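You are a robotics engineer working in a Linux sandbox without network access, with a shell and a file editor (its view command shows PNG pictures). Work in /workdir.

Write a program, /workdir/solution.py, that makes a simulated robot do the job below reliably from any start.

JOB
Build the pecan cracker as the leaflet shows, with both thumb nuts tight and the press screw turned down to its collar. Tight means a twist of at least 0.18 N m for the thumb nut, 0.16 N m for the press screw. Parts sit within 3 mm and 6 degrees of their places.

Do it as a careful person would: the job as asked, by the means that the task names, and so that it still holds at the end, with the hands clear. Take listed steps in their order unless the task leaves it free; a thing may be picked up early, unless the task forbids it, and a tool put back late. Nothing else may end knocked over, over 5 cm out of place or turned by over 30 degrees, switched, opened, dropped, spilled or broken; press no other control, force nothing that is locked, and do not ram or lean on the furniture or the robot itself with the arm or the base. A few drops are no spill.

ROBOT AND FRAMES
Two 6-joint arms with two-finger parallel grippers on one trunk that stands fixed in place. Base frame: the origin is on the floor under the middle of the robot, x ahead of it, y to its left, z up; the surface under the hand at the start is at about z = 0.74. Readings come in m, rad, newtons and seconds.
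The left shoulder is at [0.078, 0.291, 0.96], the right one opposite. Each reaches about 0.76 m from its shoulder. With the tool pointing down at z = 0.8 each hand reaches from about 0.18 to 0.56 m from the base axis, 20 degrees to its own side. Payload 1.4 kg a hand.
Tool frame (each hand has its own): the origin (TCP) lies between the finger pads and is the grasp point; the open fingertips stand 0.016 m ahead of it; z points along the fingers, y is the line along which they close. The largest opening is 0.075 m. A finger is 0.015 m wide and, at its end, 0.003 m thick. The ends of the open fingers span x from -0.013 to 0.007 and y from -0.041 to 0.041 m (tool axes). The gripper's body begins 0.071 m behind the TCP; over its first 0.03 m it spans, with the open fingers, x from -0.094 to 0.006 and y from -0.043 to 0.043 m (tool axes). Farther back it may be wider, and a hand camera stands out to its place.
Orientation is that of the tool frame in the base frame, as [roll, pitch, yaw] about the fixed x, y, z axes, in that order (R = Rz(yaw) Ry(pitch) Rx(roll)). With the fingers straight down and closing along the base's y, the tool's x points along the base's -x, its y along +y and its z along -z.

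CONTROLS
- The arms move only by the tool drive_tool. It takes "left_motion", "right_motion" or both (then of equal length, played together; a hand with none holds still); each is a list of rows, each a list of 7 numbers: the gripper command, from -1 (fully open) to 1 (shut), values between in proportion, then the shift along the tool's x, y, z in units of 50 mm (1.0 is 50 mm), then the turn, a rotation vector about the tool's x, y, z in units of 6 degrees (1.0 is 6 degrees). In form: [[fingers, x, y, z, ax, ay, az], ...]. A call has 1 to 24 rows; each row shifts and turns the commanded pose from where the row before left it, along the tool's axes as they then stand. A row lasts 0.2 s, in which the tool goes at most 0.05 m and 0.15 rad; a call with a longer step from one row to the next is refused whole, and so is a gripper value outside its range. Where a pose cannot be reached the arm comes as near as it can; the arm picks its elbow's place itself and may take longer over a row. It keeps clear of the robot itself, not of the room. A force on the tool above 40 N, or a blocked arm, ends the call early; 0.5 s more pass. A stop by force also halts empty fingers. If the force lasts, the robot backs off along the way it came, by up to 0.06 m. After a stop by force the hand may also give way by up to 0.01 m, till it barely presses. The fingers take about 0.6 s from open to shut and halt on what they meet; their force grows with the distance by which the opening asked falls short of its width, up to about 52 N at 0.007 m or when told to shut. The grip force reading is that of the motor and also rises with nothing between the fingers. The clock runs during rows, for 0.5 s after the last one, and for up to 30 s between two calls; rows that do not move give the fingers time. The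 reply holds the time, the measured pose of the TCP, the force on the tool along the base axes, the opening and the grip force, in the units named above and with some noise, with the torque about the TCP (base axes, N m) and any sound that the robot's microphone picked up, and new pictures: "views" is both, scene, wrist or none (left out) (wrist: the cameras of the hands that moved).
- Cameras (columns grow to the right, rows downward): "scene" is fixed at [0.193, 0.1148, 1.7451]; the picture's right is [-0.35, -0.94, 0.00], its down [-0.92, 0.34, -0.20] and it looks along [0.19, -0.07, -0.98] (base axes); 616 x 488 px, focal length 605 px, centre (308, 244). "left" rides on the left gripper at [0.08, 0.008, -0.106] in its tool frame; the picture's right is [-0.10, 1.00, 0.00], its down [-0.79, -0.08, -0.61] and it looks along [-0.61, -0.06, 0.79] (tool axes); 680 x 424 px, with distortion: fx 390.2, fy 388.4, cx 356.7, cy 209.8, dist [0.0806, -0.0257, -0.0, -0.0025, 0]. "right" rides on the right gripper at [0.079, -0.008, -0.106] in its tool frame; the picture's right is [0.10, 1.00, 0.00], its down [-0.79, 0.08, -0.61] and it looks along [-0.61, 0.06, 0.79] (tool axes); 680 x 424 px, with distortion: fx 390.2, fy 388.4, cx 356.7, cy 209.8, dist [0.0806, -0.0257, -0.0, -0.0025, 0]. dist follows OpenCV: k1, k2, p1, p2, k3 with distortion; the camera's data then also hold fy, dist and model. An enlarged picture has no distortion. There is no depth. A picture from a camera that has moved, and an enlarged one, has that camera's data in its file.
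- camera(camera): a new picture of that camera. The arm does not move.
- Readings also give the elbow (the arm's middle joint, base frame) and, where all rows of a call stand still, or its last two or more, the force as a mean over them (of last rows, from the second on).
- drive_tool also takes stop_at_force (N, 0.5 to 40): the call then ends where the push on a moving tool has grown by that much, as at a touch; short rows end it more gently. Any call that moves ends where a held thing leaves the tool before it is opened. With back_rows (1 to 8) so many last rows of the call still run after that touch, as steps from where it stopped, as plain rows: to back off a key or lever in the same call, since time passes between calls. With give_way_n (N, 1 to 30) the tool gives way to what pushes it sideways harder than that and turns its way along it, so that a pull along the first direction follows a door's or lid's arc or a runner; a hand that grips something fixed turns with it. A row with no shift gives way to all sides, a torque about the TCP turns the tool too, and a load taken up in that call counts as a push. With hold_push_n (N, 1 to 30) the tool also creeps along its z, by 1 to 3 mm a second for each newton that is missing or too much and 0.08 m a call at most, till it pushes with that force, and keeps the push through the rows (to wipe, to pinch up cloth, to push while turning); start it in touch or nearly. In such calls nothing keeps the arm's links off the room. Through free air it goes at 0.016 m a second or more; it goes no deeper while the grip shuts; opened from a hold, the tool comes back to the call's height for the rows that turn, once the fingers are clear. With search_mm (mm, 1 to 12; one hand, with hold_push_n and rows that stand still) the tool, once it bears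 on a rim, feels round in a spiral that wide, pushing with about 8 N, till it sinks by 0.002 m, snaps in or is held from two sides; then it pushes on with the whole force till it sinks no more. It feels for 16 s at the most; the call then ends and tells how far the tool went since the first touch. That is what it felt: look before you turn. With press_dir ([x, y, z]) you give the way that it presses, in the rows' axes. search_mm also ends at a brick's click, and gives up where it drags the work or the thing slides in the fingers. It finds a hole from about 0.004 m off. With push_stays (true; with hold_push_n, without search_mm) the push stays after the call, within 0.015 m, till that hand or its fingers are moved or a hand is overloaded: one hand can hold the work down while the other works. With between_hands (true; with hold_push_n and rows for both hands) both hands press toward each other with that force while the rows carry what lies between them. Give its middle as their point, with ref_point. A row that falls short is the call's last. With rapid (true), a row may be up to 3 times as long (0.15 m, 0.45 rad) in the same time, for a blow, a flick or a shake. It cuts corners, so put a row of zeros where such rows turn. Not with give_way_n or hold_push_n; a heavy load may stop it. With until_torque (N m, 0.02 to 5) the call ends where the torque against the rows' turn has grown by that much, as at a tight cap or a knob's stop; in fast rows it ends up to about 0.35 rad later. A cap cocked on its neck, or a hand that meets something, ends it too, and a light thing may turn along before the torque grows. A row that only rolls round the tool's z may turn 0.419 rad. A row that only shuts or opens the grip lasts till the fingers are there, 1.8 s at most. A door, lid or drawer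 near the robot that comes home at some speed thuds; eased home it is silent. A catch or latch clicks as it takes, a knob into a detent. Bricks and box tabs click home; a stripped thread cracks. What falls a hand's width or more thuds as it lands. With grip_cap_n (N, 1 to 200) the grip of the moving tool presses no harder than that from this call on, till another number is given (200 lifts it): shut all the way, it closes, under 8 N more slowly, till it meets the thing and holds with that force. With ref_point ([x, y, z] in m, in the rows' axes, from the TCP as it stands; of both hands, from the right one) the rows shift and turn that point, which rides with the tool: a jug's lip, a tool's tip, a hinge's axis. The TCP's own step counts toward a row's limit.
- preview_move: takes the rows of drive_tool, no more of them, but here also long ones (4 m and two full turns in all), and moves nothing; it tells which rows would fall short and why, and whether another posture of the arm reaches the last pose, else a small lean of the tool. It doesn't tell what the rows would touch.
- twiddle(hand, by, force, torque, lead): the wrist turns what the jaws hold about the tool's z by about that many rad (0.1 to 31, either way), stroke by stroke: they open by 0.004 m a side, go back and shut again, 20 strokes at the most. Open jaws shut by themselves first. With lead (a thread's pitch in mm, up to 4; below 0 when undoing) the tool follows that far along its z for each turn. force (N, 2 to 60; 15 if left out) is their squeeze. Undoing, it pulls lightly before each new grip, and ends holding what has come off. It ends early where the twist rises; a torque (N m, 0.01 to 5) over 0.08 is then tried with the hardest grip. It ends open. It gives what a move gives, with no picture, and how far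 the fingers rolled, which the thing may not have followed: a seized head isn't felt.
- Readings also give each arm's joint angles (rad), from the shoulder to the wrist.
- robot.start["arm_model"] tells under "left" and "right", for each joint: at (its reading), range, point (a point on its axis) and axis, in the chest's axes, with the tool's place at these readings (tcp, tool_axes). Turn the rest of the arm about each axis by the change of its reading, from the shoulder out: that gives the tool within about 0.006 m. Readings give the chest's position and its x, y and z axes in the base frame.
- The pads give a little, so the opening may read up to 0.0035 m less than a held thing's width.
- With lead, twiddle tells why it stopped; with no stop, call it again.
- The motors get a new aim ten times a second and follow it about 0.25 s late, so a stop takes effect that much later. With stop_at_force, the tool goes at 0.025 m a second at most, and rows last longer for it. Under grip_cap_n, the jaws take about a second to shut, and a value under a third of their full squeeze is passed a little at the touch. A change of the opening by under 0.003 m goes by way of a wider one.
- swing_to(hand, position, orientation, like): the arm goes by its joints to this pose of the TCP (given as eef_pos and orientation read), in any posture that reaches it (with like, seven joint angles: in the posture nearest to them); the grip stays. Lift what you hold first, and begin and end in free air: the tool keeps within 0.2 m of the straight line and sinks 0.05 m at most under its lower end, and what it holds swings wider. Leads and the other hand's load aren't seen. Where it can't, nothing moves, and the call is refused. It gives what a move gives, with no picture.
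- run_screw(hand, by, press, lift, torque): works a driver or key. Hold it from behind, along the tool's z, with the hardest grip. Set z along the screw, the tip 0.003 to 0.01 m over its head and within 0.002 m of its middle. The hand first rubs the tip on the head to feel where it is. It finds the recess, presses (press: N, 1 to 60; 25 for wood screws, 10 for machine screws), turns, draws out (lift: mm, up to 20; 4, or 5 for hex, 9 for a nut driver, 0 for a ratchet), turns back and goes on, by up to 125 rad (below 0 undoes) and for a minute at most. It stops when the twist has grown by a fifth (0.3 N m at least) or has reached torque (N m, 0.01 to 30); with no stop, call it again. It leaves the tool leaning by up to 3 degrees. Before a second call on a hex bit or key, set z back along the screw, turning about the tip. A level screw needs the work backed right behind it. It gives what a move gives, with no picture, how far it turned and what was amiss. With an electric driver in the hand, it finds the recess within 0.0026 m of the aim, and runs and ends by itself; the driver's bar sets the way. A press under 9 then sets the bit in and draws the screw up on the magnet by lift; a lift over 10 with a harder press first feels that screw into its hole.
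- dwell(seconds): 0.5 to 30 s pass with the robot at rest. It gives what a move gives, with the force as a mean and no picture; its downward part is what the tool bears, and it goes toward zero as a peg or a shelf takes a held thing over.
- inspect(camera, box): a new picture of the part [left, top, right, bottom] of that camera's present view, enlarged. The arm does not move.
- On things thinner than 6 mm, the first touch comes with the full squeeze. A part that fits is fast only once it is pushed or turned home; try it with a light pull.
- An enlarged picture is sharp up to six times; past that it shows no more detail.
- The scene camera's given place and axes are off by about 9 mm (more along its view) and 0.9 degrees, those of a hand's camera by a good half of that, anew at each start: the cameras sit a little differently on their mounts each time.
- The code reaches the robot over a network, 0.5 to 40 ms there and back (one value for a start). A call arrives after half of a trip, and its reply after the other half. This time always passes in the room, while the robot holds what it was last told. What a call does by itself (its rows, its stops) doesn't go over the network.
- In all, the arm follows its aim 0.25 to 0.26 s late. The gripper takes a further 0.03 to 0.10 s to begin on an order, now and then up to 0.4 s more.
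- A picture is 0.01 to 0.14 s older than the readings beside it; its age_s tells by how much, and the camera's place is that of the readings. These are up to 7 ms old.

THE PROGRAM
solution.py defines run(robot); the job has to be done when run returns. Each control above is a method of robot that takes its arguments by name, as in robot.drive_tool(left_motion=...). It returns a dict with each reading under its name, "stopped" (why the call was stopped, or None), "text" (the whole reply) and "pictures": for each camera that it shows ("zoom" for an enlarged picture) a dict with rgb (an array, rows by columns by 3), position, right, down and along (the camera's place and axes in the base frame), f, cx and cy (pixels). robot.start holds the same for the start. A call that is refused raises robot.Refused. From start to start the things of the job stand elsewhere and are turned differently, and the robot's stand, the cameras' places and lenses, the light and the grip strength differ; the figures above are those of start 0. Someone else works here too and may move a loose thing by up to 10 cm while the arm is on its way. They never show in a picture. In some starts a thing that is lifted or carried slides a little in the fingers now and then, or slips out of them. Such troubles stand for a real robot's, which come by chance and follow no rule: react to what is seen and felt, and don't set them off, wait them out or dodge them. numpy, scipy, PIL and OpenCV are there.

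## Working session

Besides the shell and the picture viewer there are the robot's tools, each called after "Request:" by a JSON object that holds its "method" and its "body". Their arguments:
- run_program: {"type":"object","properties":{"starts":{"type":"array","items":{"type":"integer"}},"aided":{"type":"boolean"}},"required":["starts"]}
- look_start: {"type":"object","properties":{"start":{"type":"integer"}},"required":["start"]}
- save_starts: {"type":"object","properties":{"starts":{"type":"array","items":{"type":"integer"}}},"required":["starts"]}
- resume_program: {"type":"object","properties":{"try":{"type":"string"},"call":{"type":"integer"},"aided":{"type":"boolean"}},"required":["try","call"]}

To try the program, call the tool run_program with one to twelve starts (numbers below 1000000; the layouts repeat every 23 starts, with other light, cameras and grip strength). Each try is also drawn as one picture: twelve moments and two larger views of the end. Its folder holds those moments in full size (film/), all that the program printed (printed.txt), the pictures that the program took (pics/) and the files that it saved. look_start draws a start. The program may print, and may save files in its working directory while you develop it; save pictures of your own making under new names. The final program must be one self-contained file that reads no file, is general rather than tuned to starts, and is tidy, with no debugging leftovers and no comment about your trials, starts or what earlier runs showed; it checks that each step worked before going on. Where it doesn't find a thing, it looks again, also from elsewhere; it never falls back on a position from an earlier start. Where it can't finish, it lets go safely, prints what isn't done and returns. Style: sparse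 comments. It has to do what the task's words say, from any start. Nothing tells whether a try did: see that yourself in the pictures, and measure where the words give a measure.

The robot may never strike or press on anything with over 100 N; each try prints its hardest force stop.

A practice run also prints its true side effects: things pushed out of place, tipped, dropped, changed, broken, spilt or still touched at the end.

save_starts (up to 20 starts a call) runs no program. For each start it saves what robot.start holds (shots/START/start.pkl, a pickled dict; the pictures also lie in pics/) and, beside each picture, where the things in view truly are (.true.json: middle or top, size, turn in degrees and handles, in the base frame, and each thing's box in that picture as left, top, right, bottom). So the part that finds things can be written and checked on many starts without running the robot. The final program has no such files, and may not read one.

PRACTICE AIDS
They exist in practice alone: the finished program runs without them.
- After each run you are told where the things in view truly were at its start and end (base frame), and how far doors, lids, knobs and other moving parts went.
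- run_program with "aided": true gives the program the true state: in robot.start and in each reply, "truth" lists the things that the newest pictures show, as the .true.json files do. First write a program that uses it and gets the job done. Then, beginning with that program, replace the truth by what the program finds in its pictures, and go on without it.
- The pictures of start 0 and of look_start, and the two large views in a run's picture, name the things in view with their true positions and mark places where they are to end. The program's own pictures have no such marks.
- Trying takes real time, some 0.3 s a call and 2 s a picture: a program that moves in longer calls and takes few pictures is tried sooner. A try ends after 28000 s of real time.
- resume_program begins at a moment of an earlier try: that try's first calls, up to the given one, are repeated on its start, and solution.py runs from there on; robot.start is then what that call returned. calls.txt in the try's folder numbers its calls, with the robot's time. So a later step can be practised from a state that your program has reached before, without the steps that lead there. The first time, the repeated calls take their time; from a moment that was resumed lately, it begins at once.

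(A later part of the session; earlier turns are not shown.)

```bash
cd /workdir/dev; cat d_plan.py x_dev.py
```

```text
# ---------------------------------------------------------------- the room and the choice of grips

@dataclass(eq=False)
class Thing:
    shape: type
    pose: np.ndarray
    error: float = 0.0


class Trunk:
    """The robot's own deck and shoulder, about the point under a shoulder."""
    solids = [box(0.25, 0.8, 0.7, 0.858, -0.145), can(0.06, 0.86, 1.0)]


def hand_balls(width):
    """Balls (x, y, z, radius) that cover the hand and its camera, in the tool's frame."""
    balls = [(0.087, 0, -0.114, 0.017)] + [(-0.044, 0, z, 0.034) for z in (-0.12, -0.16, -0.2)]
    for z, front in ((0.016, -0.007), (0.005, -0.018), (-0.01, -0.035), (-0.025, -0.06), (-0.04, -0.085),
                     (-0.057, -0.094), (-0.09, -0.094)):
        outer = width / 2 + min(0.009 - 0.316 * z, 0.028)
        across = np.linspace(0, outer, 5) if z == -0.057 else (width / 2, outer)
        balls += [(x, s * y, z, 0) for x in np.linspace(front, 0.0065, 2 + int(-front / 0.012)) for y in across for s in (-1, 1)]
    return np.array(balls)


class Room:
    """What stands where. Fitted parts are kept in the base's frame, loose things in the room's."""
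    XS, YS = np.arange(0.46, 0.8, 0.01), np.arange(-0.5, 0.6, 0.01)

    def __init__(self, belief):
        self.belief, self.loose, self.fitted, self.has_base = belief, [], [], False
        self.bare = self.pale = np.zeros((len(self.YS), len(self.XS)), bool)
        self.wall = np.full(len(self.YS), 2.0)

    def parts(self, without=None):
        return [(t.shape, self.belief.base() @ t.pose) for t in self.fitted if t is not without]

    def cracker(self, without=None):
        return [(Base, self.belief.base())] * self.has_base + self.parts(without)

    def standing(self, without=None):
        return self.cracker(without) + [(t.shape, t.pose) for t in self.loose if t is not without]

    def around(self, arm, without=None):
        return self.standing(without) + [(Trunk, shift(*arm.shoulder))]

    def hides(self, arm, T, point, without=None):
        """Whether something stands between a point and the camera of a hand at T."""
        lens = apply(T, arm.mount[:3, 3])
        return any(crosses(apply(inv(pose), [point + 0.25 * (lens - point)]), apply(inv(pose), lens), solid, 0.01)[0]
                   for shape, pose in self.around(arm, without) for solid in shape.solids)

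    def top(self):
        return max([self.belief.table + Base.height] + [pose[2, 3] + shape.height for shape, pose in self.standing()])

    def all(self, shape):
        return [t for t in self.loose if t.shape is shape]

    def enter(self, thing):
        """Notes a thing, in place of what was thought to be there and of its own older sightings."""
        self.loose = [t for t in self.loose if norm(t.pose[:2, 3] - thing.pose[:2, 3]) > 0.015 + t.error]
        same = self.all(thing.shape)
        if len(same) >= (2 - sum(t.shape is Nut for t in self.fitted) if thing.shape is Nut else 1) and same:
            self.loose.remove(min(same, key=lambda t: norm(t.pose[:2, 3] - thing.pose[:2, 3])))
        self.loose.append(thing)

    def explains(self, shapes, guess, error):
        """Whether a suspect is just a thing that is known as well or better, or a piece of one."""
        for shape, pose, known in [(Base, self.belief.base(), 0)] * self.has_base + [(t.shape, t.pose, t.error) for t in self.loose]:
            P = apply(inv(pose), guess[:3, 3]) * [1, 1, 0]
            if shape in shapes and known <= error and norm(P) < 0.6 * shape.radius + error / 2:
                return True
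            if shape in (Base, Bridge) and shape not in shapes and distance(P[None], shape.solids[0])[0] < 0:
                return True
        return False

    def note_ground(self, colours):
        """Far table that shows paper and never wood lies behind the foot of the leaflet."""
        cells = np.stack(np.broadcast_arrays(self.XS, self.YS[:, None], colours.table), -1)
        self.bare, self.pale = self.bare | colours.at(colours.wood, cells), self.pale | colours.at(colours.pale, cells)
        covered = grow(opened(self.pale & ~self.bare, 3), 3)
        self.wall = np.where(covered.any(1), self.XS[covered.argmax(1)], 2.0)

    def crowding(self, arm, T, balls, without=None):
        """A cost for how near the hand comes to anything; infinite where it would touch."""
        X, cost = apply(T, balls[:, :3]), 2.0 * self.hides(arm, T, T[:3, 3], without)
        for shape, pose in self.around(arm, without):
            if shape is Trunk or norm(pose[:2, 3] - T[:2, 3]) < 0.17 + shape.radius:
                P = apply(inv(pose), X)
                for solid in shape.solids:
                    free = np.min(distance(P, solid) - balls[:, 3])
                    if free < 0.001:
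                        return np.inf
                    cost += (0.018 / (free + 0.005)) ** 2
        face = np.interp(X[:, 1], self.YS, self.wall) + 0.36 * (X[:, 2] - self.belief.table)
        return cost + min(max(np.max(X[:, 0] + balls[:, 3] - face) + 0.02, 0) / 0.012, 3) ** 2

    def free_spots(self):
        """Places between the arms where a part can be put down, the roomiest first."""
        def room(spot):
            return min(norm(spot - pose[:2, 3]) - shape.radius for shape, pose in self.standing())
        spots = [np.array([x, y]) for x in (0.3, 0.34, 0.38, 0.42) for y in np.arange(-0.18, 0.33, 0.04)]
        return sorted(((room(spot), spot) for spot in spots), key=lambda s: -s[0])


def bearing(arm, point):
    return math.atan2(point[1] - arm.shoulder[1], point[0] - arm.shoulder[0])


def grip_pose(shape, pose, heading, pitch):
    """The tool's pose when it holds an upright part."""
    R = hand_axes(heading, pitch)
    low = max(-(R @ [x, 0, 0.007])[2] for x in (-0.007, 0.0065))
    return rigid(R, pose[:3, 3] + (shape.HOLD + low) * UP - R @ [0, 0, 0.009])


def raised(arm, T, z, reach=np.inf):
    """T lifted to a height and drawn in to a reach, leaning as little as need be."""
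    way, out = bearing(arm, T[:3, 3]), min(norm(T[:2, 3] - arm.shoulder), reach)
    place = np.r_[arm.shoulder + out * rz(way)[:2, 0], max(z, T[2, 3])]
    for lean in sorted(np.arange(-0.6, 0.9, 0.05), key=abs):
        U = rigid(rot(-lean * rz(way)[:, 1]) @ T[:3, :3], place)
        if arm.solve(U) is not None:
            return U
    raise Trouble(f'the {arm.side} arm cannot rise there')


def looking(arm, point, R, height):
    """A pose with the given axes whose camera, `height` over a point, sees it below the fingertips."""
    ray = R @ arm.lens()[:3, :3] @ [0, -0.26, 1]
    return rigid(R, point + ray * height / min(ray[2], -0.35) - R @ arm.lens()[:3, 3])


@dataclass
class Grip:
    cost: float
    arm: Arm
    pitch: float
    take: float
    put: float
    sweep: float = 0.0


class Planner:
    """Chooses the arm and the hand's pitch and headings, for carrying a part and for turning it."""
    STEP = rad(10)
    PITCHES = rad([14, 7, 0, -8, 21, 28, 35, 41])

    def __init__(self, rig, room):
        self.arms, self.room = list(rig.arms.values()), room

    def cost(self, arm, thing, pose, heading, pitch, balls):
        T = grip_pose(thing.shape, pose, heading, pitch)
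        q = arm.solve(T, 0.1)
        if q is None or arm.solve(shift(z=0.04) @ T, 0.06) is None:
            return np.inf
        spare = np.r_[q - arm.chain.limits[:, 0], arm.chain.limits[:, 1] - q, q[2] - 0.4].min()
        return (self.room.crowding(arm, T, balls, thing) + (0.12 / spare) ** 2
                + 0.15 * wrap(heading - bearing(arm, pose[:3, 3])) ** 2)

    def lean(self, pitch):
        off = pitch - self.PITCHES[0]
        return 4 * off ** 2 + 60 * max(off, 0) ** 4

    def round(self, arm, pose):
        return bearing(arm, pose[:3, 3]) + self.STEP * np.arange(-11, 12)

    def sweeps(self, arm, thing, pose, pitch):
        """The arcs over which the hand can turn a threaded part: cost, first heading and angle."""
        balls, headings = hand_balls(thing.shape.OPEN - 0.006), self.round(arm, pose)
        costs = np.array([self.cost(arm, thing, pose, h, pitch, balls) for h in headings])
        return [(costs[i - n:i + 1].max() + 3 * (18 / n - 1), headings[i], n * self.STEP)
                for n in (6, 9, 12, 15, 18) for i in range(n, len(headings))]

    def reachable(self, arm, shape, pose, pitch, *headings):
        poses = [grip_pose(shape, pose, h, pitch) for h in headings]
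        return arm.passes([arm.solve(T) for T in (raised(arm, poses[0], self.room.top() + 0.05), *poses)])

    def best(self, grips, tests):
        """The cheapest grip that the robot's own check lets pass."""
        verdicts = {}
        for grip in sorted((g for g in grips if g.cost < np.inf), key=lambda g: g.cost):
            for k, (shape, pose, headings) in enumerate(tests(grip)):
                key = k, grip.arm.side, grip.pitch, headings
                if key not in verdicts:
                    verdicts[key] = self.reachable(grip.arm, shape, pose, grip.pitch, *headings)
                if not verdicts[key]:
                    break
            else:
                return grip
            if len(verdicts) > 40:
                break
        return None

    def grips(self, thing, goal, threads):
        shape, grips = thing.shape, []
        wide, narrow = hand_balls(shape.OPEN), hand_balls(shape.WIDTH + 0.01)
        for arm, pitch in itertools.product(self.arms, self.PITCHES):
            headings = self.round(arm, thing.pose)
            if shape is Screw:
                headings = yaw_of(thing.pose) + shape.period * np.arange(6)
            takes = [(self.cost(arm, thing, thing.pose, h, pitch, wide) + self.lean(pitch), h) for h in headings]
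            takes = [take for take in takes if take[0] < np.inf]
            if shape is Bridge:
                for (cost, h), flip in itertools.product(takes, (0, np.pi)):
                    put = h - yaw_of(thing.pose) + yaw_of(goal) + flip
                    cost += self.cost(arm, thing, goal, put, pitch, narrow) + 1.5 * math.cos(put - yaw_of(goal)) ** 2
                    grips.append(Grip(cost, arm, pitch, h, put))
            elif takes:
                puts = self.sweeps(arm, thing, goal, pitch) if threads else [
                    (self.cost(arm, thing, goal, h, pitch, narrow), h, 0) for h in self.round(arm, goal)]
                grips += [Grip(a + b, arm, pitch, take, put, sweep) for a, take in sorted(takes)[:6] for b, put, sweep in sorted(puts)[:8]]
        return [grip for grip in grips if grip.cost < np.inf]

    def carrying(self, thing, goal, threads):
        return self.best(self.grips(thing, goal, threads),
                         lambda g: [(thing.shape, thing.pose, (g.take,)), (thing.shape, goal, (g.put, g.put - g.sweep))])

    def turning(self, thing, pose):
        grips = [Grip(cost + self.lean(pitch) + 0.5 * arm.parked, arm, pitch, first, first, sweep)
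                 for arm, pitch in itertools.product(self.arms, self.PITCHES)
                 for cost, first, sweep in self.sweeps(arm, thing, pose, pitch)
                 if thing.shape is not Screw or abs(wrap(sweep, Screw.period)) < 0.01]
        return self.best(grips, lambda g: [(thing.shape, pose, (g.put, g.put - g.sweep))])

# ---- development helpers
import pickle, time, copy, glob, traceback, functools
np.set_printoptions(precision=2, suppress=True, linewidth=250)
LOG, EXAM, OFFSET, DEPTH, TRUTH, JOB = [], [], [0], [0], {}, [None]
TR = open('trace.txt', 'w')
def ncall(): return len(LOG) + OFFSET[0]
def note(*a): print(f'{ncall():4d}' + ' ' * DEPTH[0], *a, file=TR, flush=True)
def mm(v):
    v = np.asarray(v); return np.r_[v[:3] * 1e3, np.degrees(v[3:])]
def lag(arm):
    q = arm.chain.ik(arm.aim); return np.degrees(q - arm.q) if q is not None else None
_call = Rig.call
def _logged(self, name, **kw):
    reply = _call(self, name, **kw)
    LOG.append(dict(name=name, kw=kw, r={k: v for k, v in self.reading.items() if k not in ('pictures', 'arm_model')}, x=self.belief.x.copy(),
                    arms={s: dict(q=a.q.copy(), aim=a.aim.copy(), cam=a.camera(), pose=a.pose(), hold=a.hold) for s, a in self.arms.items()}))
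    if reply.get('stopped'): note('STOPPED', name, reply['stopped'])
    elif name != 'preview_move' and 'out of reach' in reply['text']: note('REACH', name, [l for l in reply['text'].split('\n') if 'out of reach' in l])
    snd = [l for l in reply['text'].split('\n') if 'sound' in l or 'heard' in l]
    if snd: note('SOUND', snd)
    return reply
Rig.call = _logged
_vinit = View.__init__
def _vi(self, p): _vinit(self, p); self.call = ncall()
View.__init__ = _vi
def nearest(job, p, z=False):
    ts = [t for t in job.rig.reading.get('truth', []) if 'centre' in t and 'pecan' != t['name']]
    return min(ts, key=lambda t: norm((np.array(t['centre']) - p)[:3 if z else 2]), default=None)
def versus(job, shape, T):
    c = apply(T, shape.height / 2 * UP); t = nearest(job, c, True)
    return '' if t is None else f"| {t['name']} err {(c - t['centre']) * 1e3} tilt {t['tilt']} yaw {np.degrees(wrap(yaw_of(T) - rad(t['yaw'] + 30 * (shape is Screw)), getattr(shape, 'period', 0) or 1e-9)):.1f}"
def show(a):
    if isinstance(a, Eye): return a.side
    if isinstance(a, type): return a.__name__
    if isinstance(a, Thing): return f'{a.shape.__name__}{a.pose[:3, 3] * 1e3}'
    if isinstance(a, Grip): return f'Grip({a.cost:.1f} {a.arm.side} p{np.degrees(a.pitch):.0f} take{np.degrees(a.take):.0f} put{np.degrees(a.put):.0f} sw{np.degrees(a.sweep):.0f})'
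    if isinstance(a, np.ndarray) and a.shape == (4, 4): return f'T{np.round(a[:3, 3] * 1e3)}'
    if isinstance(a, (list, tuple)): return ','.join(show(x) for x in a)
    if isinstance(a, (float, np.floating)): return f'{a:.3f}'
    if isinstance(a, (bool, np.bool_, int, type(None))): return str(a)
    return '.'
def wrapm(cls, name, before=True, after=None):
    f = getattr(cls, name)
    def g(self, *a, **k):
        if before: note(name, *map(show, a))
        DEPTH[0] += 1
        try: r = f(self, *a, **k)
        except Trouble as e:
            if not getattr(e, 'told', 0): note('TROUBLE', e); e.told = 1
            raise
        finally: DEPTH[0] -= 1
        if after: after(self, r, *a, **k)
        return r
    setattr(cls, name, g)
FITS = []
_match = match
def match(view, shape, M, *a, **k):
    fit = _match(view, shape, M, *a, **k); FITS.append((view, shape, fit)); return fit
def _exam(job, r, eye, view, shapes, guess, span, spread):
    fs = FITS[-2 * len(shapes):]; z = fs[-1][0]; best = max(fs[len(shapes):], key=lambda f: f[2].score)
    T = eye.camera() @ best[2].M
    note('exam', eye.side, ' '.join(f'{s.__name__}:{f.score:.2f}/{f.seen}' for v, s, f in fs), 'OK' if r else 'NO', T[:3, 3] * 1e3, 'd', mm(gap(T, guess)), versus(job, best[1], T))
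    EXAM.append(dict(view=view.call, zoom=z.call, side=eye.side, shapes=[s.__name__ for s in shapes], cam=eye.camera(), guess=guess, span=span, spread=spread, M=[f.M for v, s, f in fs], score=[f.score for v, s, f in fs],
                     blockers=[(s.__name__ if isinstance(s, type) else eye.width, p) for s, p in view.blockers], truth=nearest(job, apply(T, best[1].height / 2 * UP), True), ok=bool(r)))
    FITS.clear()
wrapm(Scout, 'examine', False, _exam)
def _sight(job, r, eye, view=None):
    f = FITS[-1][2]; FITS.clear(); b = job.belief
    note('sight', eye.side, f'{f.score:.2f}/{f.seen}', r, f"s{getattr(b, 'surprise', 0):.1f}", mm(untwist(inv(f.prior) @ f.M)), versus(job, Base, b.base()) if DEPTH[0] < 3 or not r else '')
wrapm(Scout, 'sight', False, _sight)
for n in ('survey', 'calibrate', 'overlook'): wrapm(Scout, n)
for n in ('fetch', 'relay', 'pick', 'put_down', 'insert', 'start_thread', 'inspect', 'tighten', 'mount', 'recover', 'confirm', 'let_go'): wrapm(Job, n)
wrapm(Job, 'pull_tight', False, lambda j, r, arm, tool, start, idle: note('pull', r, f'idle {idle:.2f}', [e['r'][arm.side + '_torque'][2] for e in LOG[-6:]]))
for n in ('carrying', 'turning'): wrapm(Planner, n, False, lambda p, r, *a: note('plan', show(r)))
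def state(arm):
    job = JOB[0]; T = arm.pose() @ (arm.hold if arm.holds else np.eye(4))
    return f"{mm(untwist(inv(job.belief.base()) @ T))[:5 if arm.holds else 3]} h{np.degrees(heading_of(arm.pose())):.0f} lag {lag(arm)} F {arm.read('contact_force')} T {arm.read('torque')} w {arm.width * 1e3:.1f}/{arm.read('gripper_force')}"
wrapm(Arm, 'settle', False, lambda a, r, goal, point=(0, 0, 0), *x, **k: note('settle', f'{r:.1f}', mm(gap(a.pose() @ shift(*point), goal @ shift(*point)))))
wrapm(Arm, 'learn_fingers', False, lambda a, r, v: note('fingers', r, len(v), f'{a.belief.surprise:.1f}', mm(a.belief.part(a.side, 0)), np.degrees(a.belief.part(a.side, 1))))
for n in ('sink', 'feel_way_in'): wrapm(Arm, n, False, lambda a, r, *x, n=n, **k: note(n, state(a)))
def _traced(a, r, poses, press=0, **k):
    if press or k or (a.holds and a.pose()[2, 3] < .88 and norm(a.pose()[:2, 3] - a.belief.base()[:2, 3]) < .08): note('trace', len(poses), r, state(a))
wrapm(Arm, 'trace', False, _traced)
wrapm(Arm, 'fingers', False, lambda a, r, w, f=200: w or note('shut', f, a.width, a.read('gripper_force')))

class _P(pickle.Pickler):
    def persistent_id(self, o):
        if isinstance(o, type) and globals().get(o.__name__) is o and o.__module__ == Job.__module__: return o.__name__
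        if o is JOB[0].rig.robot: return 'robot'
        if isinstance(o, dict) and 'rgb' in o: return 'none'
def keep(job):
    _P(open(f'state_{ncall()}.pkl', 'wb')).dump(job); note('KEPT', ncall())
def restore(robot, run, call):
    class U(pickle.Unpickler):
        def persistent_load(self, i): return robot if i == 'robot' else None if i == 'none' else globals()[i]
    OFFSET[0] = call
    return U(open(glob.glob(f'/workdir/runs/{run}*/state_{call}.pkl')[0], 'rb')).load()
for n in ('fetch', 'insert', 'tighten'):
    def k(self, *a, f=getattr(Job, n)):
        keep(self); return f(self, *a)
    setattr(Job, n, k)
_build = Job.build
def _b(self):
    JOB[0] = self; t = time.process_time()
    try: _build(self)
    except Exception: note(traceback.format_exc()); raise
    finally:
        note('END', self.rig.reading['clock'], 'cpu', time.process_time() - t); pickle.dump(dict(log=LOG, exam=EXAM), open('log.pkl', 'wb'))
Job.build = _b
```

```bash
cd /workdir/dev; sed -n 1,230p e_job.py
```

```text
# ---------------------------------------------------------------- finding things

class Scout:
    """Moves the hands through free air and keeps the map of the room true."""
    STANDING = [0.01, 0.01, 0.004, 0.006, 0.006, 0.2]
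    HELD = [0.003, 0.003, 0.003, 0.05, 0.05, 0.1]
    FITTED = [0.001, 0.001, 0.004, 0.03, 0.03, 0.2]
    GOOD = 0.55
    # Survey stations: x, y, z, heading, pitch. The right arm takes their mirror images.
    TOUR = [(0.34, 0.3, 1.02, -0.5, 0.1), (0.22, 0.3, 0.97, 0, -0.2), (0.22, 0.08, 0.97, 0, -0.2), (0.34, 0.2, 1.02, 0.5, 0.1),
            (0.42, 0.2, 1.02, -1, 0.2), (0.46, 0.1, 1.02, 0, 0.3), (0.46, 0.34, 1.02, 0, 0.3), (0.34, 0.3, 1.02, 1, 0.1)]
    # Calibration views of the base: turn, pitch, side lean.
    DANCE = [(0, 0.15, 0), (-0.6, 0.1, 0.15), (-1.2, 0, -0.2), (-0.4, -0.1, -0.2),
             (0.5, 0.25, 0.2), (1.2, 0, 0.15), (0.6, -0.1, -0.1), (0.1, 0.3, 0)]

    def __init__(self, robot):
        self.rig = Rig(robot)
        self.belief, self.arms = self.rig.belief, list(self.rig.arms.values())
        self.room, self.calibrated = Room(self.belief), []

    def ceiling(self, arm):
        return self.room.top() + Fingers.END + 0.03 + (arm.holds.HOLD if arm.holds else 0)

    def rise(self, arm):
        if arm.pose()[2, 3] < self.ceiling(arm) - 0.008:
            arm.glide(raised(arm, arm.pose(), self.ceiling(arm)), 0.012)

    def fly(self, arm, goal):
        """Goes over everything to a pose, keeping away from the far side of the table."""
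        self.rise(arm)
        z, here = self.ceiling(arm), arm.pose()
        stations = [raised(arm, T, z, 0.44) for T in (here, goal) if norm(T[:2, 3] - arm.shoulder) > 0.46
                    and abs(bearing(arm, goal[:3, 3]) - bearing(arm, here[:3, 3])) > 0.2]
        arm.swing(*(arm.solve(T) for T in (*stations, raised(arm, goal, z))))
        if goal[2, 3] < z:
            arm.glide(goal, 0.012)

    def park(self, arm):
        if not arm.parked:
            side = np.sign(arm.shoulder[1])
            self.fly(arm, rigid(hand_axes(0.8 * side), (0.22, 0.47 * side, 0.96)))
            arm.parked = True

    def travel(self, arm, goal):
        for other in self.arms:
            if other is not arm:
                self.park(other)
        self.fly(arm, goal)

    def overlook(self, arm, point, heading, without=None):
        """Brings the hand's camera to where it has a free view of a point."""
        for turn, pitch in itertools.product((heading, bearing(arm, point), 0), rad([0, 10, -10, 20, -20, 30, 40])):
            R = hand_axes(turn, pitch)
            T = looking(arm, point, R, self.ceiling(arm) + (R @ arm.mount[:3, 3])[2] - point[2])
            if arm.solve(T) is not None and not self.room.hides(arm, T, point, without):
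                return self.travel(arm, T)
        raise Trouble(f'the {arm.side} hand finds no place to look from')

    def examine(self, eye, view, shapes, guess, span, spread):
        """Which of the shapes is near the guess, and where exactly; None if none is."""
        camera = eye.camera()
        rough = [match(view, shape, inv(camera) @ guess, spread, (8, 6, 4, 3, 2), span) for shape in shapes]
        zoom = eye.zoom(view, shapes[0], max(rough, key=lambda fit: fit.score).M)
        fine = [match(zoom, shape, fit.M, spread, (12, 8, 5, 3, 3), 0, fit.prior, shape.TURNS) for shape, fit in zip(shapes, rough)]
        fit, shape = max(zip(fine, shapes), key=lambda pair: pair[0].score)
        return Thing(shape, camera @ fit.M, eye.ERROR) if fit.score > self.GOOD and fit.seen > 30 else None

    def identify(self, eye, view, shapes, guess, span):
        thing = self.examine(eye, view, shapes, guess, span, self.STANDING)
        if thing:
            thing.pose = rigid(rz(yaw_of(thing.pose)), (*thing.pose[:2, 3], guess[2, 3]))
        return thing

    def survey(self, eye, view=None):
        """Notes all that a camera sees."""
        room, view = self.room, view or eye.view()
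        view.blockers = eye.blockers() + [(shape, inv(eye.camera()) @ pose) for shape, pose in room.parts()] * room.has_base
        colours = Colours(view, eye.camera(), self.belief.table)
        room.note_ground(colours)
        for shapes, guess in colours.suspects():
            if room.explains(shapes, guess, eye.ERROR) or Base in shapes and room.has_base:
                continue
            thing = Thing(Block, guess, eye.ERROR) if Block in shapes else self.identify(eye, view, shapes, guess, 0.012)
            if thing and thing.shape is Base:
                self.belief.place_base(thing.pose)
                room.has_base = self.sight(eye)
            elif thing:
                room.enter(thing)

    def seek(self, found):
        """Looks from one place after another until `found` holds."""
        holding = [arm for arm in self.arms if arm.holds]
        if not found():
            for arm in self.arms:
                self.park(arm)
            self.survey(self.rig.scene)
        for arm, (x, y, z, heading, pitch) in itertools.product(holding or self.arms, self.TOUR):
            if not found():
                side = np.sign(arm.shoulder[1])
                self.travel(arm, rigid(hand_axes(side * heading, pitch), (x, side * y, z)))
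                self.survey(arm)
        return found()

    def sight(self, eye, view=None):
        """Learns from a picture of the base. Tells whether it was where it should be."""
        belief, view = self.belief, view or eye.view(self.room.parts())
        M = inv(eye.camera()) @ belief.base()
        doubt = np.sqrt(np.diag(belief.spread(lambda x: untwist(inv(M) @ inv(eye.camera(x)) @ belief.base(x)))))
        if doubt[:3].max() > 0.002:
            fit = match(view, Base, M, [0.01] * 3 + [0.05] * 3, (14, 10, 6, 4, 3, 2, 2), 3 * doubt[:2].max())
        else:
            fit = match(view, Base, M, 4 * doubt, (4, 3, 2, 2))
        noise = np.linalg.inv(fit.info + 100 * np.eye(6)) + np.diag([1e-4] * 3 + [5e-4] * 3) ** 2
        return fit.score > self.GOOD and belief.learn(lambda x: untwist(inv(fit.M) @ inv(eye.camera(x)) @ belief.base(x)), noise, 60)

    def watch_base(self, arm):
        """Takes a good look at the base, which may have been moved."""
        view = arm.view(self.room.parts())
        if not self.sight(arm, view):
            self.belief.place_base(self.belief.base())
            if not self.sight(arm, view):
                self.room.has_base = False
                raise Trouble('the base is not where it was')
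        return view

    def calibrate(self, arm):
        """Looks at the base from several sides, to learn the errors of the joints and the camera."""
        views = []
        for turn, pitch, side in self.DANCE:
            point = apply(self.belief.base(), 0.04 * UP)
            for more in np.arange(0, 0.6, 0.1):
                R = rz(bearing(arm, point)) @ rot([0, -more, 0]) @ hand_axes(turn, pitch, side)
                T = looking(arm, point, R, max(0.25, self.ceiling(arm) + (R @ arm.mount[:3, 3])[2] - point[2]))
                if arm.solve(T) is not None:
                    self.travel(arm, T)
                    views.append(self.watch_base(arm))
                    if len(views) > 3:
                        self.survey(arm, views[-1])
                    break
        arm.learn_fingers(views)
        self.calibrated.append(arm)

    def get_ready(self):
        if not self.seek(lambda: self.room.has_base):
            raise Trouble('the base was not found')
        for arm in sorted(self.arms, key=lambda a: norm(a.shoulder - self.belief.base()[:2, 3])):
            if arm not in self.calibrated:
                self.calibrate(arm)


# ---------------------------------------------------------------- the job

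class Job(Scout):
    STEPS = [('the anvil cup in its ring', Cup, 0), ('the bridge on the posts', Bridge, 0),
             ('the first thumb nut tight', Nut, -Base.POST), ('the second thumb nut tight', Nut, Base.POST),
             ('the press screw down to its collar', Screw, 0)]
    CLUTCH = {Nut: 30, Screw: 16}
    TIGHT = 0.3

    def __init__(self, robot):
        super().__init__(robot)
        self.planner, self.grip, self.todo = Planner(self.rig, self.room), None, self.STEPS

    def seat(self, x, z):
        return self.belief.base() @ shift(x, 0, z)

    def height(self, arm):
        return (arm.pose() @ arm.hold)[2, 3] - self.belief.table

    def confirm(self, arm, thing, heading):
        """Looks at a loose thing and its surroundings from above; it may have been moved."""
        self.overlook(arm, apply(thing.pose, thing.shape.height / 2 * UP), heading, thing)
        self.room.loose.remove(thing)
        view = arm.view()
        seen = self.identify(arm, view, [Cup, Nut] if thing.shape in (Cup, Nut) else [thing.shape], thing.pose, 0.01 + thing.error)
        if seen:
            self.room.enter(seen)
        self.survey(arm, view)
        return seen if seen in self.room.all(thing.shape) else None

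    def fetch(self, shape, x):
        """Takes a part in a grip that can bring it to its seat, if need be by way of a free spot."""
        for _ in range(5):
            if not self.seek(lambda: self.room.all(shape)):
                raise Trouble(f'the {shape.name} was not found')
            goal = self.seat(x, shape.REST)
            thing = min(self.room.all(shape), key=lambda t: norm(t.pose[:2, 3] - goal[:2, 3]))
            grip = min(self.planner.grips(thing, goal, shape.LEAD), key=lambda g: g.cost, default=None)
            arm = grip.arm if grip else min(self.arms, key=lambda a: norm(a.shoulder - thing.pose[:2, 3]))
            thing = self.confirm(arm, thing, grip.take if grip else bearing(arm, thing.pose[:3, 3]))
            if not thing:
                continue
            grip = self.planner.carrying(thing, goal, shape.LEAD)
            if grip:
                return self.pick(thing, grip)
            self.relay(thing, goal)
        raise Trouble(f'no grip on the {shape.name} leads to its place')

    def relay(self, thing, goal):
        for _, spot in self.room.free_spots()[:8]:
            halfway = rigid(goal[:3, :3], (*spot, self.belief.table))
            grip = self.planner.carrying(thing, halfway, False)
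            if grip:
                self.pick(thing, grip)
                return self.put_down(grip.arm, halfway, grip.put)
        raise Trouble(f'the {thing.shape.name} is out of reach')

    def pick(self, thing, grip):
        arm, shape, known = grip.arm, thing.shape, self.room.around(grip.arm, thing)

        def tool(up):
            heading = grip.take - (wrap(grip.take - yaw_of(thing.pose), shape.period) if shape is Screw else 0)
            return shift(z=up) @ grip_pose(shape, thing.pose, heading, grip.pitch)

        arm.fingers(shape.OPEN)
        self.travel(arm, tool(0.035))
        for up, span in ((0.004, 0.012), (None, 0)):
            if not self.room.hides(arm, arm.pose(), thing.pose[:3, 3], thing):
                seen = self.identify(arm, arm.view(known), [shape], thing.pose, span)
                if not seen:
                    self.room.loose.remove(thing)
                    raise Trouble(f'the {shape.name} is not where it was')
                thing.pose = seen.pose
            if up:
                arm.glide(tool(up), 0.008)
        arm.settle(tool(0), slack=(0.0007, 0.0007, 0.008, 0.03))
        arm.fingers(0)
        self.room.loose.remove(thing)
```

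```bash
cd /workdir/dev; sed -n 231,450p e_job.py
```

```text
        arm.holds, arm.hold, self.grip = shape, inv(arm.pose()) @ thing.pose, grip
        self.check_width(arm, shape)
        arm.glide(shift(z=0.03) @ arm.pose(), 0.006)

    def check_width(self, arm, shape):
        if abs(arm.width - shape.WIDTH) > 0.006:
            arm.holds = None
            raise Trouble(f'the {shape.name} is not between the fingers')

    def check_hold(self, arm):
        """Measures how the part sits in the fingers. Tells whether it was seen there."""
        self.check_width(arm, arm.holds)
        view = arm.view()
        view.blockers.pop()
        for span in (0, 0.008):
            seen = self.examine(arm, view, [arm.holds], arm.pose() @ arm.hold, span, self.HELD)
            if seen:
                arm.hold = inv(arm.pose()) @ seen.pose
                return True
        return False

    def carrying(self, arm, place, heading):
        """The tool's pose that has the held part at a place, turned as far as may be to suit a heading."""
        turn = wrap(heading - heading_of(place @ inv(arm.hold)))
        return place @ rigid(rz(round(turn / np.pi) * np.pi if arm.holds is Bridge else turn)) @ inv(arm.hold)

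    def let_go(self, arm, shape):
        arm.anchor()
        arm.holds = None
        arm.fingers(shape.OPEN - 0.006)
        arm.glide(shift(z=0.03) @ arm.pose(), 0.006)

    def put_down(self, arm, place, heading):
        shape = arm.holds
        self.travel(arm, self.carrying(arm, shift(z=0.02) @ place, heading))
        self.check_hold(arm)
        goal = self.carrying(arm, place, heading)
        arm.settle(arm.hover(goal, 0.005), arm.hold[:3, 3], (0.002, 0.001, 0.008, 0.03))
        arm.sink(0.008)
        self.room.enter(Thing(shape, rigid(rz(yaw_of(arm.pose() @ arm.hold)), place[:3, 3]), arm.ERROR))
        self.let_go(arm, shape)

    def insert(self, grip, x):
        """Slides the held part onto the cracker; a threaded one is also started on its thread."""
        arm, shape = grip.arm, grip.arm.holds

        def tool(z):
            return self.carrying(arm, self.seat(x, z), grip.put)

        self.overlook(arm, self.seat(x / 2, 0.06)[:3, 3], grip.put)
        self.watch_base(arm)
        if not self.check_hold(arm):
            raise Trouble(f'the {shape.name} sits badly in the hand')
        self.travel(arm, tool(shape.TOUCH + 0.02))
        if not self.sight(arm):
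            raise Trouble('the base is not seen')
        arm.glide(tool(shape.TOUCH + 0.006), 0.004)
        self.check_hold(arm)
        for _ in range(5):
            self.sight(arm)
            before = arm.q
            miss = arm.settle(arm.hover(tool(shape.TOUCH), 0.004), arm.hold[:3, 3],
                              (0.0004, 0.0012, 0.008, 0.006 if shape is Bridge else 0.05))
            if arm.q is before:
                break
        if miss > 4:
            raise Trouble(f'the {shape.name} does not line up')
        arm.sink(0.008)
        if self.height(arm) < shape.TOUCH - 0.0015:
            arm.glide(tool(shape.REST - 0.0015), 0.002, tool(shape.TOUCH - 0.004), press=2)
        if self.height(arm) > shape.REST + 0.002:
            arm.feel_way_in()
        self.check_width(arm, shape)
        if self.height(arm) > shape.REST + 0.002:
            raise Trouble(f'the {shape.name} does not slide home')
        part = Thing(shape, shift(x, 0, shape.REST))
        if shape.LEAD:
            self.start_thread(arm, part, tool(shape.REST), grip.sweep)
        self.room.fitted.append(part)
        self.let_go(arm, shape)
        return part

    def start_thread(self, arm, part, tool, sweep):
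        """Turns the part with a light press, until a light pull shows that the thread has taken."""
        pivot = (self.belief.base() @ part.pose)[:3, 3]
        turns = [spun(tool, pivot, -a) for a in np.linspace(0, sweep, math.ceil(sweep / 0.143) + 1)[1:]]
        arm.trace(turns, press=4)
        before = self.height(arm)
        arm.glide(shift(z=0.007) @ turns[-1], 0.002, turns[-1])
        if self.height(arm) > before + 0.004:
            raise Trouble(f'the thread of the {part.shape.name} has not taken')
        arm.glide(turns[-1], 0.002)

    def inspect(self, arm, part):
        """Measures a fitted part against the base; one that is not on its seat counts as loose again."""
        view = arm.view(self.room.parts())
        self.sight(arm, view)
        view.blockers = arm.blockers() + [(shape, inv(arm.camera()) @ pose) for shape, pose in self.room.cracker(part)]
        for span in (0, 0.006):
            seen = self.examine(arm, view, [part.shape], self.belief.base() @ part.pose, span, self.FITTED)
            if seen:
                break
        else:
            raise Trouble(f'the {part.shape.name} is not seen in its place')
        pose = inv(self.belief.base()) @ seen.pose
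        highest = part.shape.REST + 0.002
        if norm(pose[:2, 3] - part.pose[:2, 3]) > 0.002 or pose[2, 3] > highest or tilt_of(pose) > rad(4):
            self.room.fitted.remove(part)
            self.room.enter(seen)
            raise Trouble(f'the {part.shape.name} is not on its seat')
        if part.shape.LEAD:
            part.pose = rigid(rz(yaw_of(pose)), (*part.pose[:2, 3], pose[2, 3]))

    def tighten(self, part):
        """Runs a threaded part down stroke by stroke, in a grip that slips before harm is done."""
        shape, idle = part.shape, []
        grip = self.planner.turning(part, self.belief.base() @ part.pose)
        if not grip:
            raise Trouble(f'no hand can turn the {shape.name}')
        arm, last, near = grip.arm, grip.put - grip.sweep, False

        def tool(heading):
            return grip_pose(shape, self.belief.base() @ part.pose, heading, grip.pitch)

        def first():
            flats = yaw_of(self.belief.base() @ part.pose)
            return grip.put + 0.1 - ((grip.put + 0.1 - flats) % shape.period if shape is Screw else 0.1)

        def now():
            return last + grip.sweep / 2 + wrap(heading_of(arm.pose()) - last - grip.sweep / 2)

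        def arc_to(heading):
            return [tool(h) for h in np.linspace(now(), heading, math.ceil(abs(heading - now()) / 0.143) + 1)[1:]]

        arm.fingers(shape.OPEN - 0.006)
        self.travel(arm, shift(z=0.025) @ tool(first()))
        self.inspect(arm, part)
        arm.glide(tool(first()), 0.005)
        for count in range(50):
            if near or count % 4 == 1:
                self.inspect(arm, part)
            if count:
                arm.trace(arc_to(first()))
            arm.settle(tool(first()), slack=(0.001, 0.001, 0.02, 0.06), tries=3)
            arm.fingers(0, 200 if near else self.CLUTCH[shape])
            self.check_width(arm, shape)
            start = now()
            if near and self.pull_tight(arm, tool, start, np.median(idle + [0.1])):
                self.let_go(arm, shape)
                return self.inspect(arm, part)
            free = near or arm.trace(arc_to(last), until_torque=0.12)
            twist_now = arm.read('torque')[2]
            near = not near and (not free or twist_now > 0.25)
            idle += [twist_now] * (not near)
            turned = start - now()
            part.pose = part.pose @ rigid(rz(-turned), -min(shape.LEAD * turned / (2 * np.pi), part.pose[2, 3] - shape.HOME) * UP)
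            arm.anchor()
            arm.fingers(shape.OPEN - 0.006)
        raise Trouble(f'the {shape.name} does not come tight')

    def pull_tight(self, arm, tool, start, idle):
        """Turns on in small steps until the twist is well over what is asked."""
        most = 0.0
        for step in range(1, 16):
            arm.trace([tool(start - rad(1.2) * step)])
            most = max(most, arm.read('torque')[2] - idle)
            if most > self.TIGHT:
                break
        return most > 0.8 * self.TIGHT

    def mount(self, shape, x):
        self.get_ready()
        part = next((t for t in self.room.fitted if t.shape is shape and t.pose[0, 3] == x), None)
        if part is None:
            if not (self.grip and self.grip.arm.holds):
                self.fetch(shape, x)
            part = self.insert(self.grip, x)
        if shape.LEAD:
            self.tighten(part)
            if part.pose[2, 3] > shape.HOME + 0.0015:
                raise Trouble(f'the {shape.name} binds before it is down')
        else:
            self.inspect(self.grip.arm, part)

    def recover(self):
        for arm in self.arms:
            if not arm.parked:
                arm.anchor()
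                if arm.holds and arm.width < 0.6 * arm.holds.WIDTH:
                    arm.holds = None
                if not arm.holds:
                    arm.fingers(min(max(arm.width + 0.014, 0.04), Arm.OPENING))
                self.rise(arm)

    def build(self):
        setbacks = 0
        while self.todo and setbacks < 4:
            name, shape, x = self.todo[0]
            try:
                if setbacks:
                    self.recover()
                self.mount(shape, x)
                self.todo, setbacks = self.todo[1:], 0
            except (Trouble, self.rig.robot.Refused) as trouble:
                print(f'Setback with {name}: {trouble}')
                setbacks += 1
        if self.todo:
            self.recover()
            print('Not done: ' + ', '.join(step[0] for step in self.todo))
        for arm in self.arms:
            self.park(arm)


def run(robot):
    job = Job(robot)
    for arm in job.arms:
        arm.anchor()
    job.build()
```

```bash
cd /workdir/runs; ls | tail -8; ls 024_start2 | head -30; sed -n 600,720p 024_start2/trace.txt | cut -c1-260
```

```text
020_start8
021_start3
022_start0
023_start0
024_start0
024_start2
024_start3
024_start7
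calls.txt
film
film.png
log.pkl
pics
printed.txt
solution.py
state_118.pkl
state_126.pkl
state_1378.pkl
state_1399.pkl
state_1420.pkl
state_1444.pkl
state_150.pkl
state_168.pkl
state_1842.pkl
state_1870.pkl
state_192.pkl
state_51.pkl
state_70.pkl
state_781.pkl
state_801.pkl
state_834.pkl
state_96.pkl
trace.txt
1355   inspect left Nut[ 60.     0.   106.97]
1356    sight left 0.92/131 True s3.8 [ 0.45 -0.49  0.13 -0.11  0.18 -0.04] 
1357    exam left Nut:0.80/207 Nut:0.90/207 OK [507.8  254.87 845.66] d [-0.13  0.22 -0.13 -0.12 -0.13  2.84] | thumb nut err [-0.22 -0.11 -0.84] tilt 0 yaw 2.2
1360   settle 0.7 [-0.18  0.12 -0.61 -0.01 -0.3   0.71]
1361   shut 30 0.0268 27.6
1362    STOPPED drive_tool stopped in row 5 (left hand): the torque grew by the amount asked; the commanded pose is now the measured one
1363   trace 23 False [ 59.27  -0.11 127.21] h65 lag [ 0.11 -0.22 -0.08 -0.1   0.18  0.07] F [-0.4, 0.6, 0.3] T [-0.08, 0.07, -0.02] w 26.7/25.4
1365   inspect left Nut[ 60.     0.   106.77]
1366    sight left 1.00/36 True s0.4 [ 0.08  0.53 -0.21  0.01  0.08  0.  ] 
1367    exam left Nut:0.48/207 Nut:0.89/206 OK [507.84 254.89 845.5 ] d [-0.1   0.25 -0.09 -0.19  0.44  7.42] | thumb nut err [-0.1  -0.08 -1.  ] tilt 0 yaw 2.5
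1369   settle 0.6 [ 0.16  0.24 -0.02 -0.11 -0.51  0.8 ]
1370   shut 200 0.027 59.0
1373   pull True idle 0.09 [-0.08, -0.05, -0.02, 0.17, 0.36, 0.5]
1373   let_go left Nut
1376   inspect left Nut[ 60.     0.   106.69]
1377    sight left 1.00/23 True s0.5 [ 0.44  0.34  0.16 -0.   -0.03  0.  ] 
1378    exam left Nut:0.65/206 Nut:0.91/206 OK [508.02 254.9  846.01] d [ 0.09  0.27  0.51 -0.06 -0.24 -1.02] | thumb nut err [-0.01 -0.09 -0.49] tilt 0 yaw 1.4
1378 mount Screw 0
1378  KEPT 1378
1378  fetch Screw 0
1378   confirm left Screw[496.09 103.34 739.85] 6.489
1378    overlook left . 6.489 Screw[496.09 103.34 739.85]
1382    exam left Screw:0.89/128 Screw:0.87/128 OK [498.19 101.15 741.97] d [ 2.1  -2.19  2.12 -0.38 -0.14 -0.1 ] | press screw err [-1.9  -2.6   2.47] tilt 0 yaw -0.3
1382    survey left .
1384   plan Grip(2.5 left p14 take372 put82 sw180)
1384   pick Screw[498.19 101.15 739.85] Grip(2.5 left p14 take372 put82 sw180)
1389    exam left Screw:0.88/126 Screw:0.83/127 OK [497.8  103.14 741.28] d [-0.39  1.99  1.43 -0.18 -0.1   0.15] | press screw err [-2.27 -0.74  1.78] tilt 0 yaw -0.2
1392    exam left Screw:0.74/137 Screw:0.73/136 OK [497.71 102.7  741.62] d [-0.09 -0.45  1.78 -0.18 -0.13 -0.11] | press screw err [-2.37 -1.19  2.12] tilt 0 yaw -0.3
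1397    settle 1.1 [-0.13 -0.56  0.45  0.16  0.08  0.15]
1398    shut 200 0.0459 59.1
1399  KEPT 1399
1399  insert Grip(2.5 left p14 take372 put82 sw180) 0
1399   overlook left . 1.424
1402   sight left 0.91/98 True s3.2 [ 0.73 -1.03  0.24 -0.02 -0.04 -0.01] | cracker base err [ 0.16 -0.6  -0.64] tilt 0 yaw -0.3
1404   exam left Screw:0.69/137 Screw:0.67/138 OK [434.92 186.76 896.71] d [ 0.94  1.09  2.2   1.98 13.18 57.32] | press screw err [-0.24 -0.72  2.22] tilt 14 yaw -0.4
1407   sight left 0.96/23 True s2.6 [ 1.24 -0.2   0.07 -0.01 -0.01  0.  ] | cracker base err [ 0.13 -0.59 -0.62] tilt 0 yaw -0.3
1410   exam left Screw:0.69/136 Screw:0.71/136 OK [448.91 242.88 858.82] d [ 0.07  1.16 -0.45  0.62  0.05  0.79] | press screw err [ 0.09 -0.51  0.32] tilt 1 yaw -0.0
1411   sight left 0.90/31 True s1.2 [ 0.29  0.62  0.01 -0.01  0.02  0.02] | cracker base err [ 0.11 -0.58 -0.62] tilt 0 yaw -0.3
1412   settle 2.0 [ 0.4  -0.06  1.01  0.6   0.5   1.68]
1413   sight left 0.90/31 True s0.8 [-0.2  -0.01 -0.28  0.    0.02 -0.  ] | cracker base err [ 0.12 -0.59 -0.62] tilt 0 yaw -0.3
1413   settle 2.1 [ 0.5  -0.01  1.09  0.6   0.48  1.7 ]
1414   sink [ -0.66  -0.4  112.33  -1.07   1.37] h83 lag [ 0.02  1.33 -0.18 -0.06  0.15 -0.02] F [-1.8, 0.7, 0.2] T [-0.05, 0.05, 0.0] w 45.9/59.0
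1415   trace 13 True [-1.44 -0.82 89.53 -0.91  0.1 ] h82 lag [-0.51  1.53  2.32 -2.26 -0.43 -0.87] F [2.3, -1.5, 9.8] T [0.15, -0.5, 0.14] w 46.2/59.2
1418   feel_way_in [-0.21 -2.05 89.75  0.18 -0.35] h81 lag [ 0.2  -0.08 -0.1  -0.24  0.13  0.  ] F [-0.6, 0.1, 1.6] T [-0.22, -1.27, -0.04] w 46.2/58.9
1418   TROUBLE the press screw does not slide home
1418 recover
1420 mount Screw 0
1420  KEPT 1420
1420  insert Grip(2.5 left p14 take372 put82 sw180) 0
1420   overlook left . 1.424
1422   sight left 0.89/110 True s4.1 [ 0.15 -1.4   0.27 -0.01  0.01 -0.06] | cracker base err [ 0.1  -0.58 -0.6 ] tilt 0 yaw -0.2
1424   exam left Screw:0.68/136 Screw:0.61/135 OK [434.7  189.78 894.53] d [ 0.06  1.48  0.07  1.19 -0.09 -0.15] | press screw err [-0.43 -0.07  0.33] tilt 12 yaw 0.4
1427   sight left 0.93/28 True s0.4 [ 0.57  0.05 -0.05 -0.01  0.01  0.  ] | cracker base err [ 0.08 -0.57 -0.59] tilt 0 yaw -0.2
1430   exam left Screw:0.84/135 Screw:0.79/135 OK [450.02 242.89 858.6 ] d [ 0.37  1.37 -0.58  0.78 -0.17  0.1 ] | press screw err [-0.1   0.37  0.09] tilt 1 yaw 0.1
1431   sight left 0.82/34 True s0.1 [ 0.25  0.14 -0.13 -0.    0.03  0.  ] | cracker base err [ 0.08 -0.57 -0.59] tilt 0 yaw -0.3
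1434   settle 2.0 [ 0.09  0.57 -0.01 -0.08  0.62  1.47]
1435   sight left 0.85/33 True s0.7 [ 0.04  0.56 -0.08 -0.    0.01 -0.  ] | cracker base err [ 0.06 -0.56 -0.59] tilt 0 yaw -0.2
1435   settle 1.6 [ 0.12  0.24  0.03 -0.11  0.61  1.43]
1436   sink [ -0.65   0.36 110.73  -1.63   0.46] h83 lag [ 0.1   1.02 -0.11 -0.06  0.11  0.02] F [-2.9, -0.3, -0.4] T [-0.05, 0.01, 0.03] w 46.2/58.7
1437   trace 13 True [-1.4  -0.46 89.05 -0.81  0.07] h81 lag [ 0.02  1.48  2.06 -1.97  0.74 -0.63] F [1.9, -1.0, 9.2] T [-0.09, -0.6, 0.13] w 46.2/58.9
1437   start_thread left Screw[ 0.   0.  87.5] T[449. 240. 900.] 3.142
1439    trace 22 True [-0.27 -0.45 88.59 -0.25 -0.03] h-98 lag [ 0.69  2.39 -0.28  0.66 -0.74 -1.46] F [-5.8, 2.3, 3.5] T [-0.12, 0.13, 0.06] w 46.2/58.6
1441   let_go left Screw
1444  KEPT 1444
1444  tighten Screw[ 0.   0.  87.5]
1445   plan Grip(2.0 left p14 take82 put82 sw180)
1450   inspect left Screw[ 0.   0.  87.5]
1451    sight left 0.91/35 True s0.5 [ 0.61 -0.08 -0.3   0.03  0.07 -0.02] 
1452    exam left Screw:0.94/99 Screw:0.92/98 OK [448.64 242.75 827.98] d [-0.41  0.3   1.56 -0.09 -1.22 68.65] | press screw err [-1.01  0.38 -0.53] tilt 0 yaw -0.6
1454   settle 0.8 [ 0.27  0.1  -0.41 -0.07  0.41 -1.63]
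1455   shut 16 0.0467 9.9
1456    STOPPED drive_tool stopped in row 4 (left hand): the torque grew by the amount asked; the commanded pose is now the measured one
1457   trace 22 False [ -1.76  -1.63 163.37] h71 lag [ 0.11 -0.39 -0.11 -0.2   0.07 -1.03] F [1.5, 0.5, -0.3] T [0.0, 0.15, 0.16] w 46.3/16.3
1459   inspect left Screw[ 0.    0.   89.03]
1460    sight left 0.86/44 True s0.1 [ 0.25  0.13 -0.14  0.03  0.04 -0.05] 
1461    exam left Screw:0.90/103 Screw:0.87/102 OK [449.13 242.92 828.19] d [ 0.09  0.47  0.24  0.56 -1.38 60.34] | press screw err [-0.44  0.18 -0.32] tilt 0 yaw -0.1
1465   settle 0.8 [-0.25  0.18 -0.67  0.01 -0.27  1.23]
1466   shut 200 0.0458 59.5
1481   pull False idle 0.10 [0.16, 0.12, 0.11, 0.14, 0.08, 0.13]
1484   settle 0.8 [ 0.29  0.52 -0.55  0.09  0.08  0.26]
1485   shut 16 0.0465 16.2
1486   trace 19 True [  0.3    1.48 163.97] h-98 lag [-0.13  1.23 -1.14  0.84 -0.26 -1.49] F [-7.9, 1.2, 0.0] T [0.07, -0.19, 0.11] w 46.5/16.1
1491   settle 1.2 [ 0.77  0.45  0.65 -0.06 -0.39  1.35]
1492   shut 16 0.046 13.7
1493    STOPPED drive_tool stopped in row 14 (left hand): the torque grew by the amount asked; the commanded pose is now the measured one
1494   trace 23 False [ -2.34   1.96 163.7 ] h-12 lag [ 0.13 -0.23 -0.13 -0.05 -0.02 -0.39] F [3.0, -2.1, 0.4] T [0.06, 0.0, 0.01] w 46.0/13.7
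1496   inspect left Screw[ 0.    0.   88.16]
1497    sight left 0.86/37 True s0.6 [-0.06  0.59 -0.07 -0.01  0.02 -0.11] 
1498    exam left Screw:0.74/104 Screw:0.76/104 OK [449.06 242.4  827.15] d [-0.   -0.04  0.07 -1.1  -0.86 60.65] | press screw err [-0.75 -0.28 -0.36] tilt 0 yaw -0.0
1500   settle 0.7 [-0.21  0.64 -0.05  0.13 -0.16  0.5 ]
1501   shut 200 0.046 58.4
1516   pull False idle 0.11 [0.1, 0.11, 0.1, 0.11, 0.14, 0.1]
1518   inspect left Screw[ 0.    0.   88.16]
1519    sight left 0.85/34 True s0.2 [-0.28 -0.01 -0.18  0.01  0.01 -0.07] 
1520    exam left Screw:0.74/104 Screw:0.68/104 OK [448.84 242.39 827.31] d [-0.23 -0.05  0.24  0.39 -1.04 -0.05] | press screw err [-0.84 -0.87  0.8 ] tilt 0 yaw -0.3
1521   settle 0.5 [ 0.45  0.24  0.2   0.11 -0.03  0.25]
1522   shut 16 0.0465 10.6
1523   trace 16 True [  0.09   1.45 161.77] h-98 lag [ 0.46  1.51 -1.88  1.61 -0.83 -1.52] F [-6.3, 1.0, -0.2] T [0.05, -0.04, 0.1] w 46.5/11.1
1527   settle 0.6 [-0.51 -0.3   0.03 -0.06  0.13 -0.  ]
1528   shut 16 0.0464 15.2
1529    STOPPED drive_tool stopped in row 4 (left hand): the torque grew by the amount asked; the commanded pose is now the measured one
1530   trace 23 False [ -1.69  -1.82 163.1 ] h70 lag [ 0.08 -0.21 -0.15 -0.21 -0.07 -0.9 ] F [3.6, -0.6, 0.7] T [0.02, 0.34, 0.04] w 46.4/15.1
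1532   inspect left Screw[ 0.    0.   87.81]
1533    sight left 0.86/43 True s0.6 [ 0.67  0.1  -0.11  0.05  0.03 -0.07] 
1534    exam left Screw:0.88/104 Screw:0.83/104 OK [448.97 242.95 826.3 ] d [-0.09  0.51 -0.43  0.97 -0.69 -0.48] | press screw err [-0.48 -0.69 -0.21] tilt 0 yaw -0.5
1535   settle 0.9 [-0.88 -0.03  0.23  0.08  0.03  0.23]
1536   shut 200 0.0458 58.9
1551   pull False idle 0.10 [0.1, 0.1, 0.11, 0.1, 0.06, 0.13]
1555   settle 0.7 [ 0.44 -0.08  0.47 -0.02  0.14 -1.23]
1556   shut 16 0.0461 16.1
1557   trace 19 True [  0.77   2.06 161.56] h-98 lag [ 0.03  1.32 -1.35  1.11 -0.81 -1.44] F [-7.9, 0.9, -0.4] T [0.12, -0.12, 0.14] w 46.1/15.7
1559   inspect left Screw[ 0.    0.   86.69]
1560    sight left 0.87/46 True s2.5 [ 1.14  0.09  0.35 -0.06  0.01 -0.1 ] 
1561    exam left Screw:0.69/104 Screw:0.81/103 OK [449.09 241.98 825.68] d [ 0.02 -0.42  0.08 -1.31 -0.12  0.39] | press screw err [ 0.   -0.16  0.17] tilt 0 yaw 0.9
1564   settle 0.4 [-0.14 -0.26 -0.17  0.11 -0.12  0.56]
1565   shut 16 0.0461 15.9
1566    STOPPED drive_tool stopped in row 17 (left hand): the torque grew by the amount asked; the commanded pose is now the measured one
1567   trace 23 False [ -2.57   1.14 161.43] h-17 lag [ 0.11 -0.22 -0.14  0.   -0.29 -1.52] F [1.3, -0.2, -0.2] T [0.04, -0.07, 0.13] w 46.4/15.9
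1569   inspect left Screw[ 0.    0.   86.35]
1570    sight left 0.80/25 True s2.7 [-0.18 -1.13 -0.03  0.01 -0.   -0.04] 
1571    exam left Screw:0.77/104 Screw:0.74/104 OK [448.94 242.72 825.37] d [-0.12  0.31  0.11 -0.31 -1.16  0.02] | press screw err [-0.81 -0.07 -0.13] tilt 0 yaw 0.9
```

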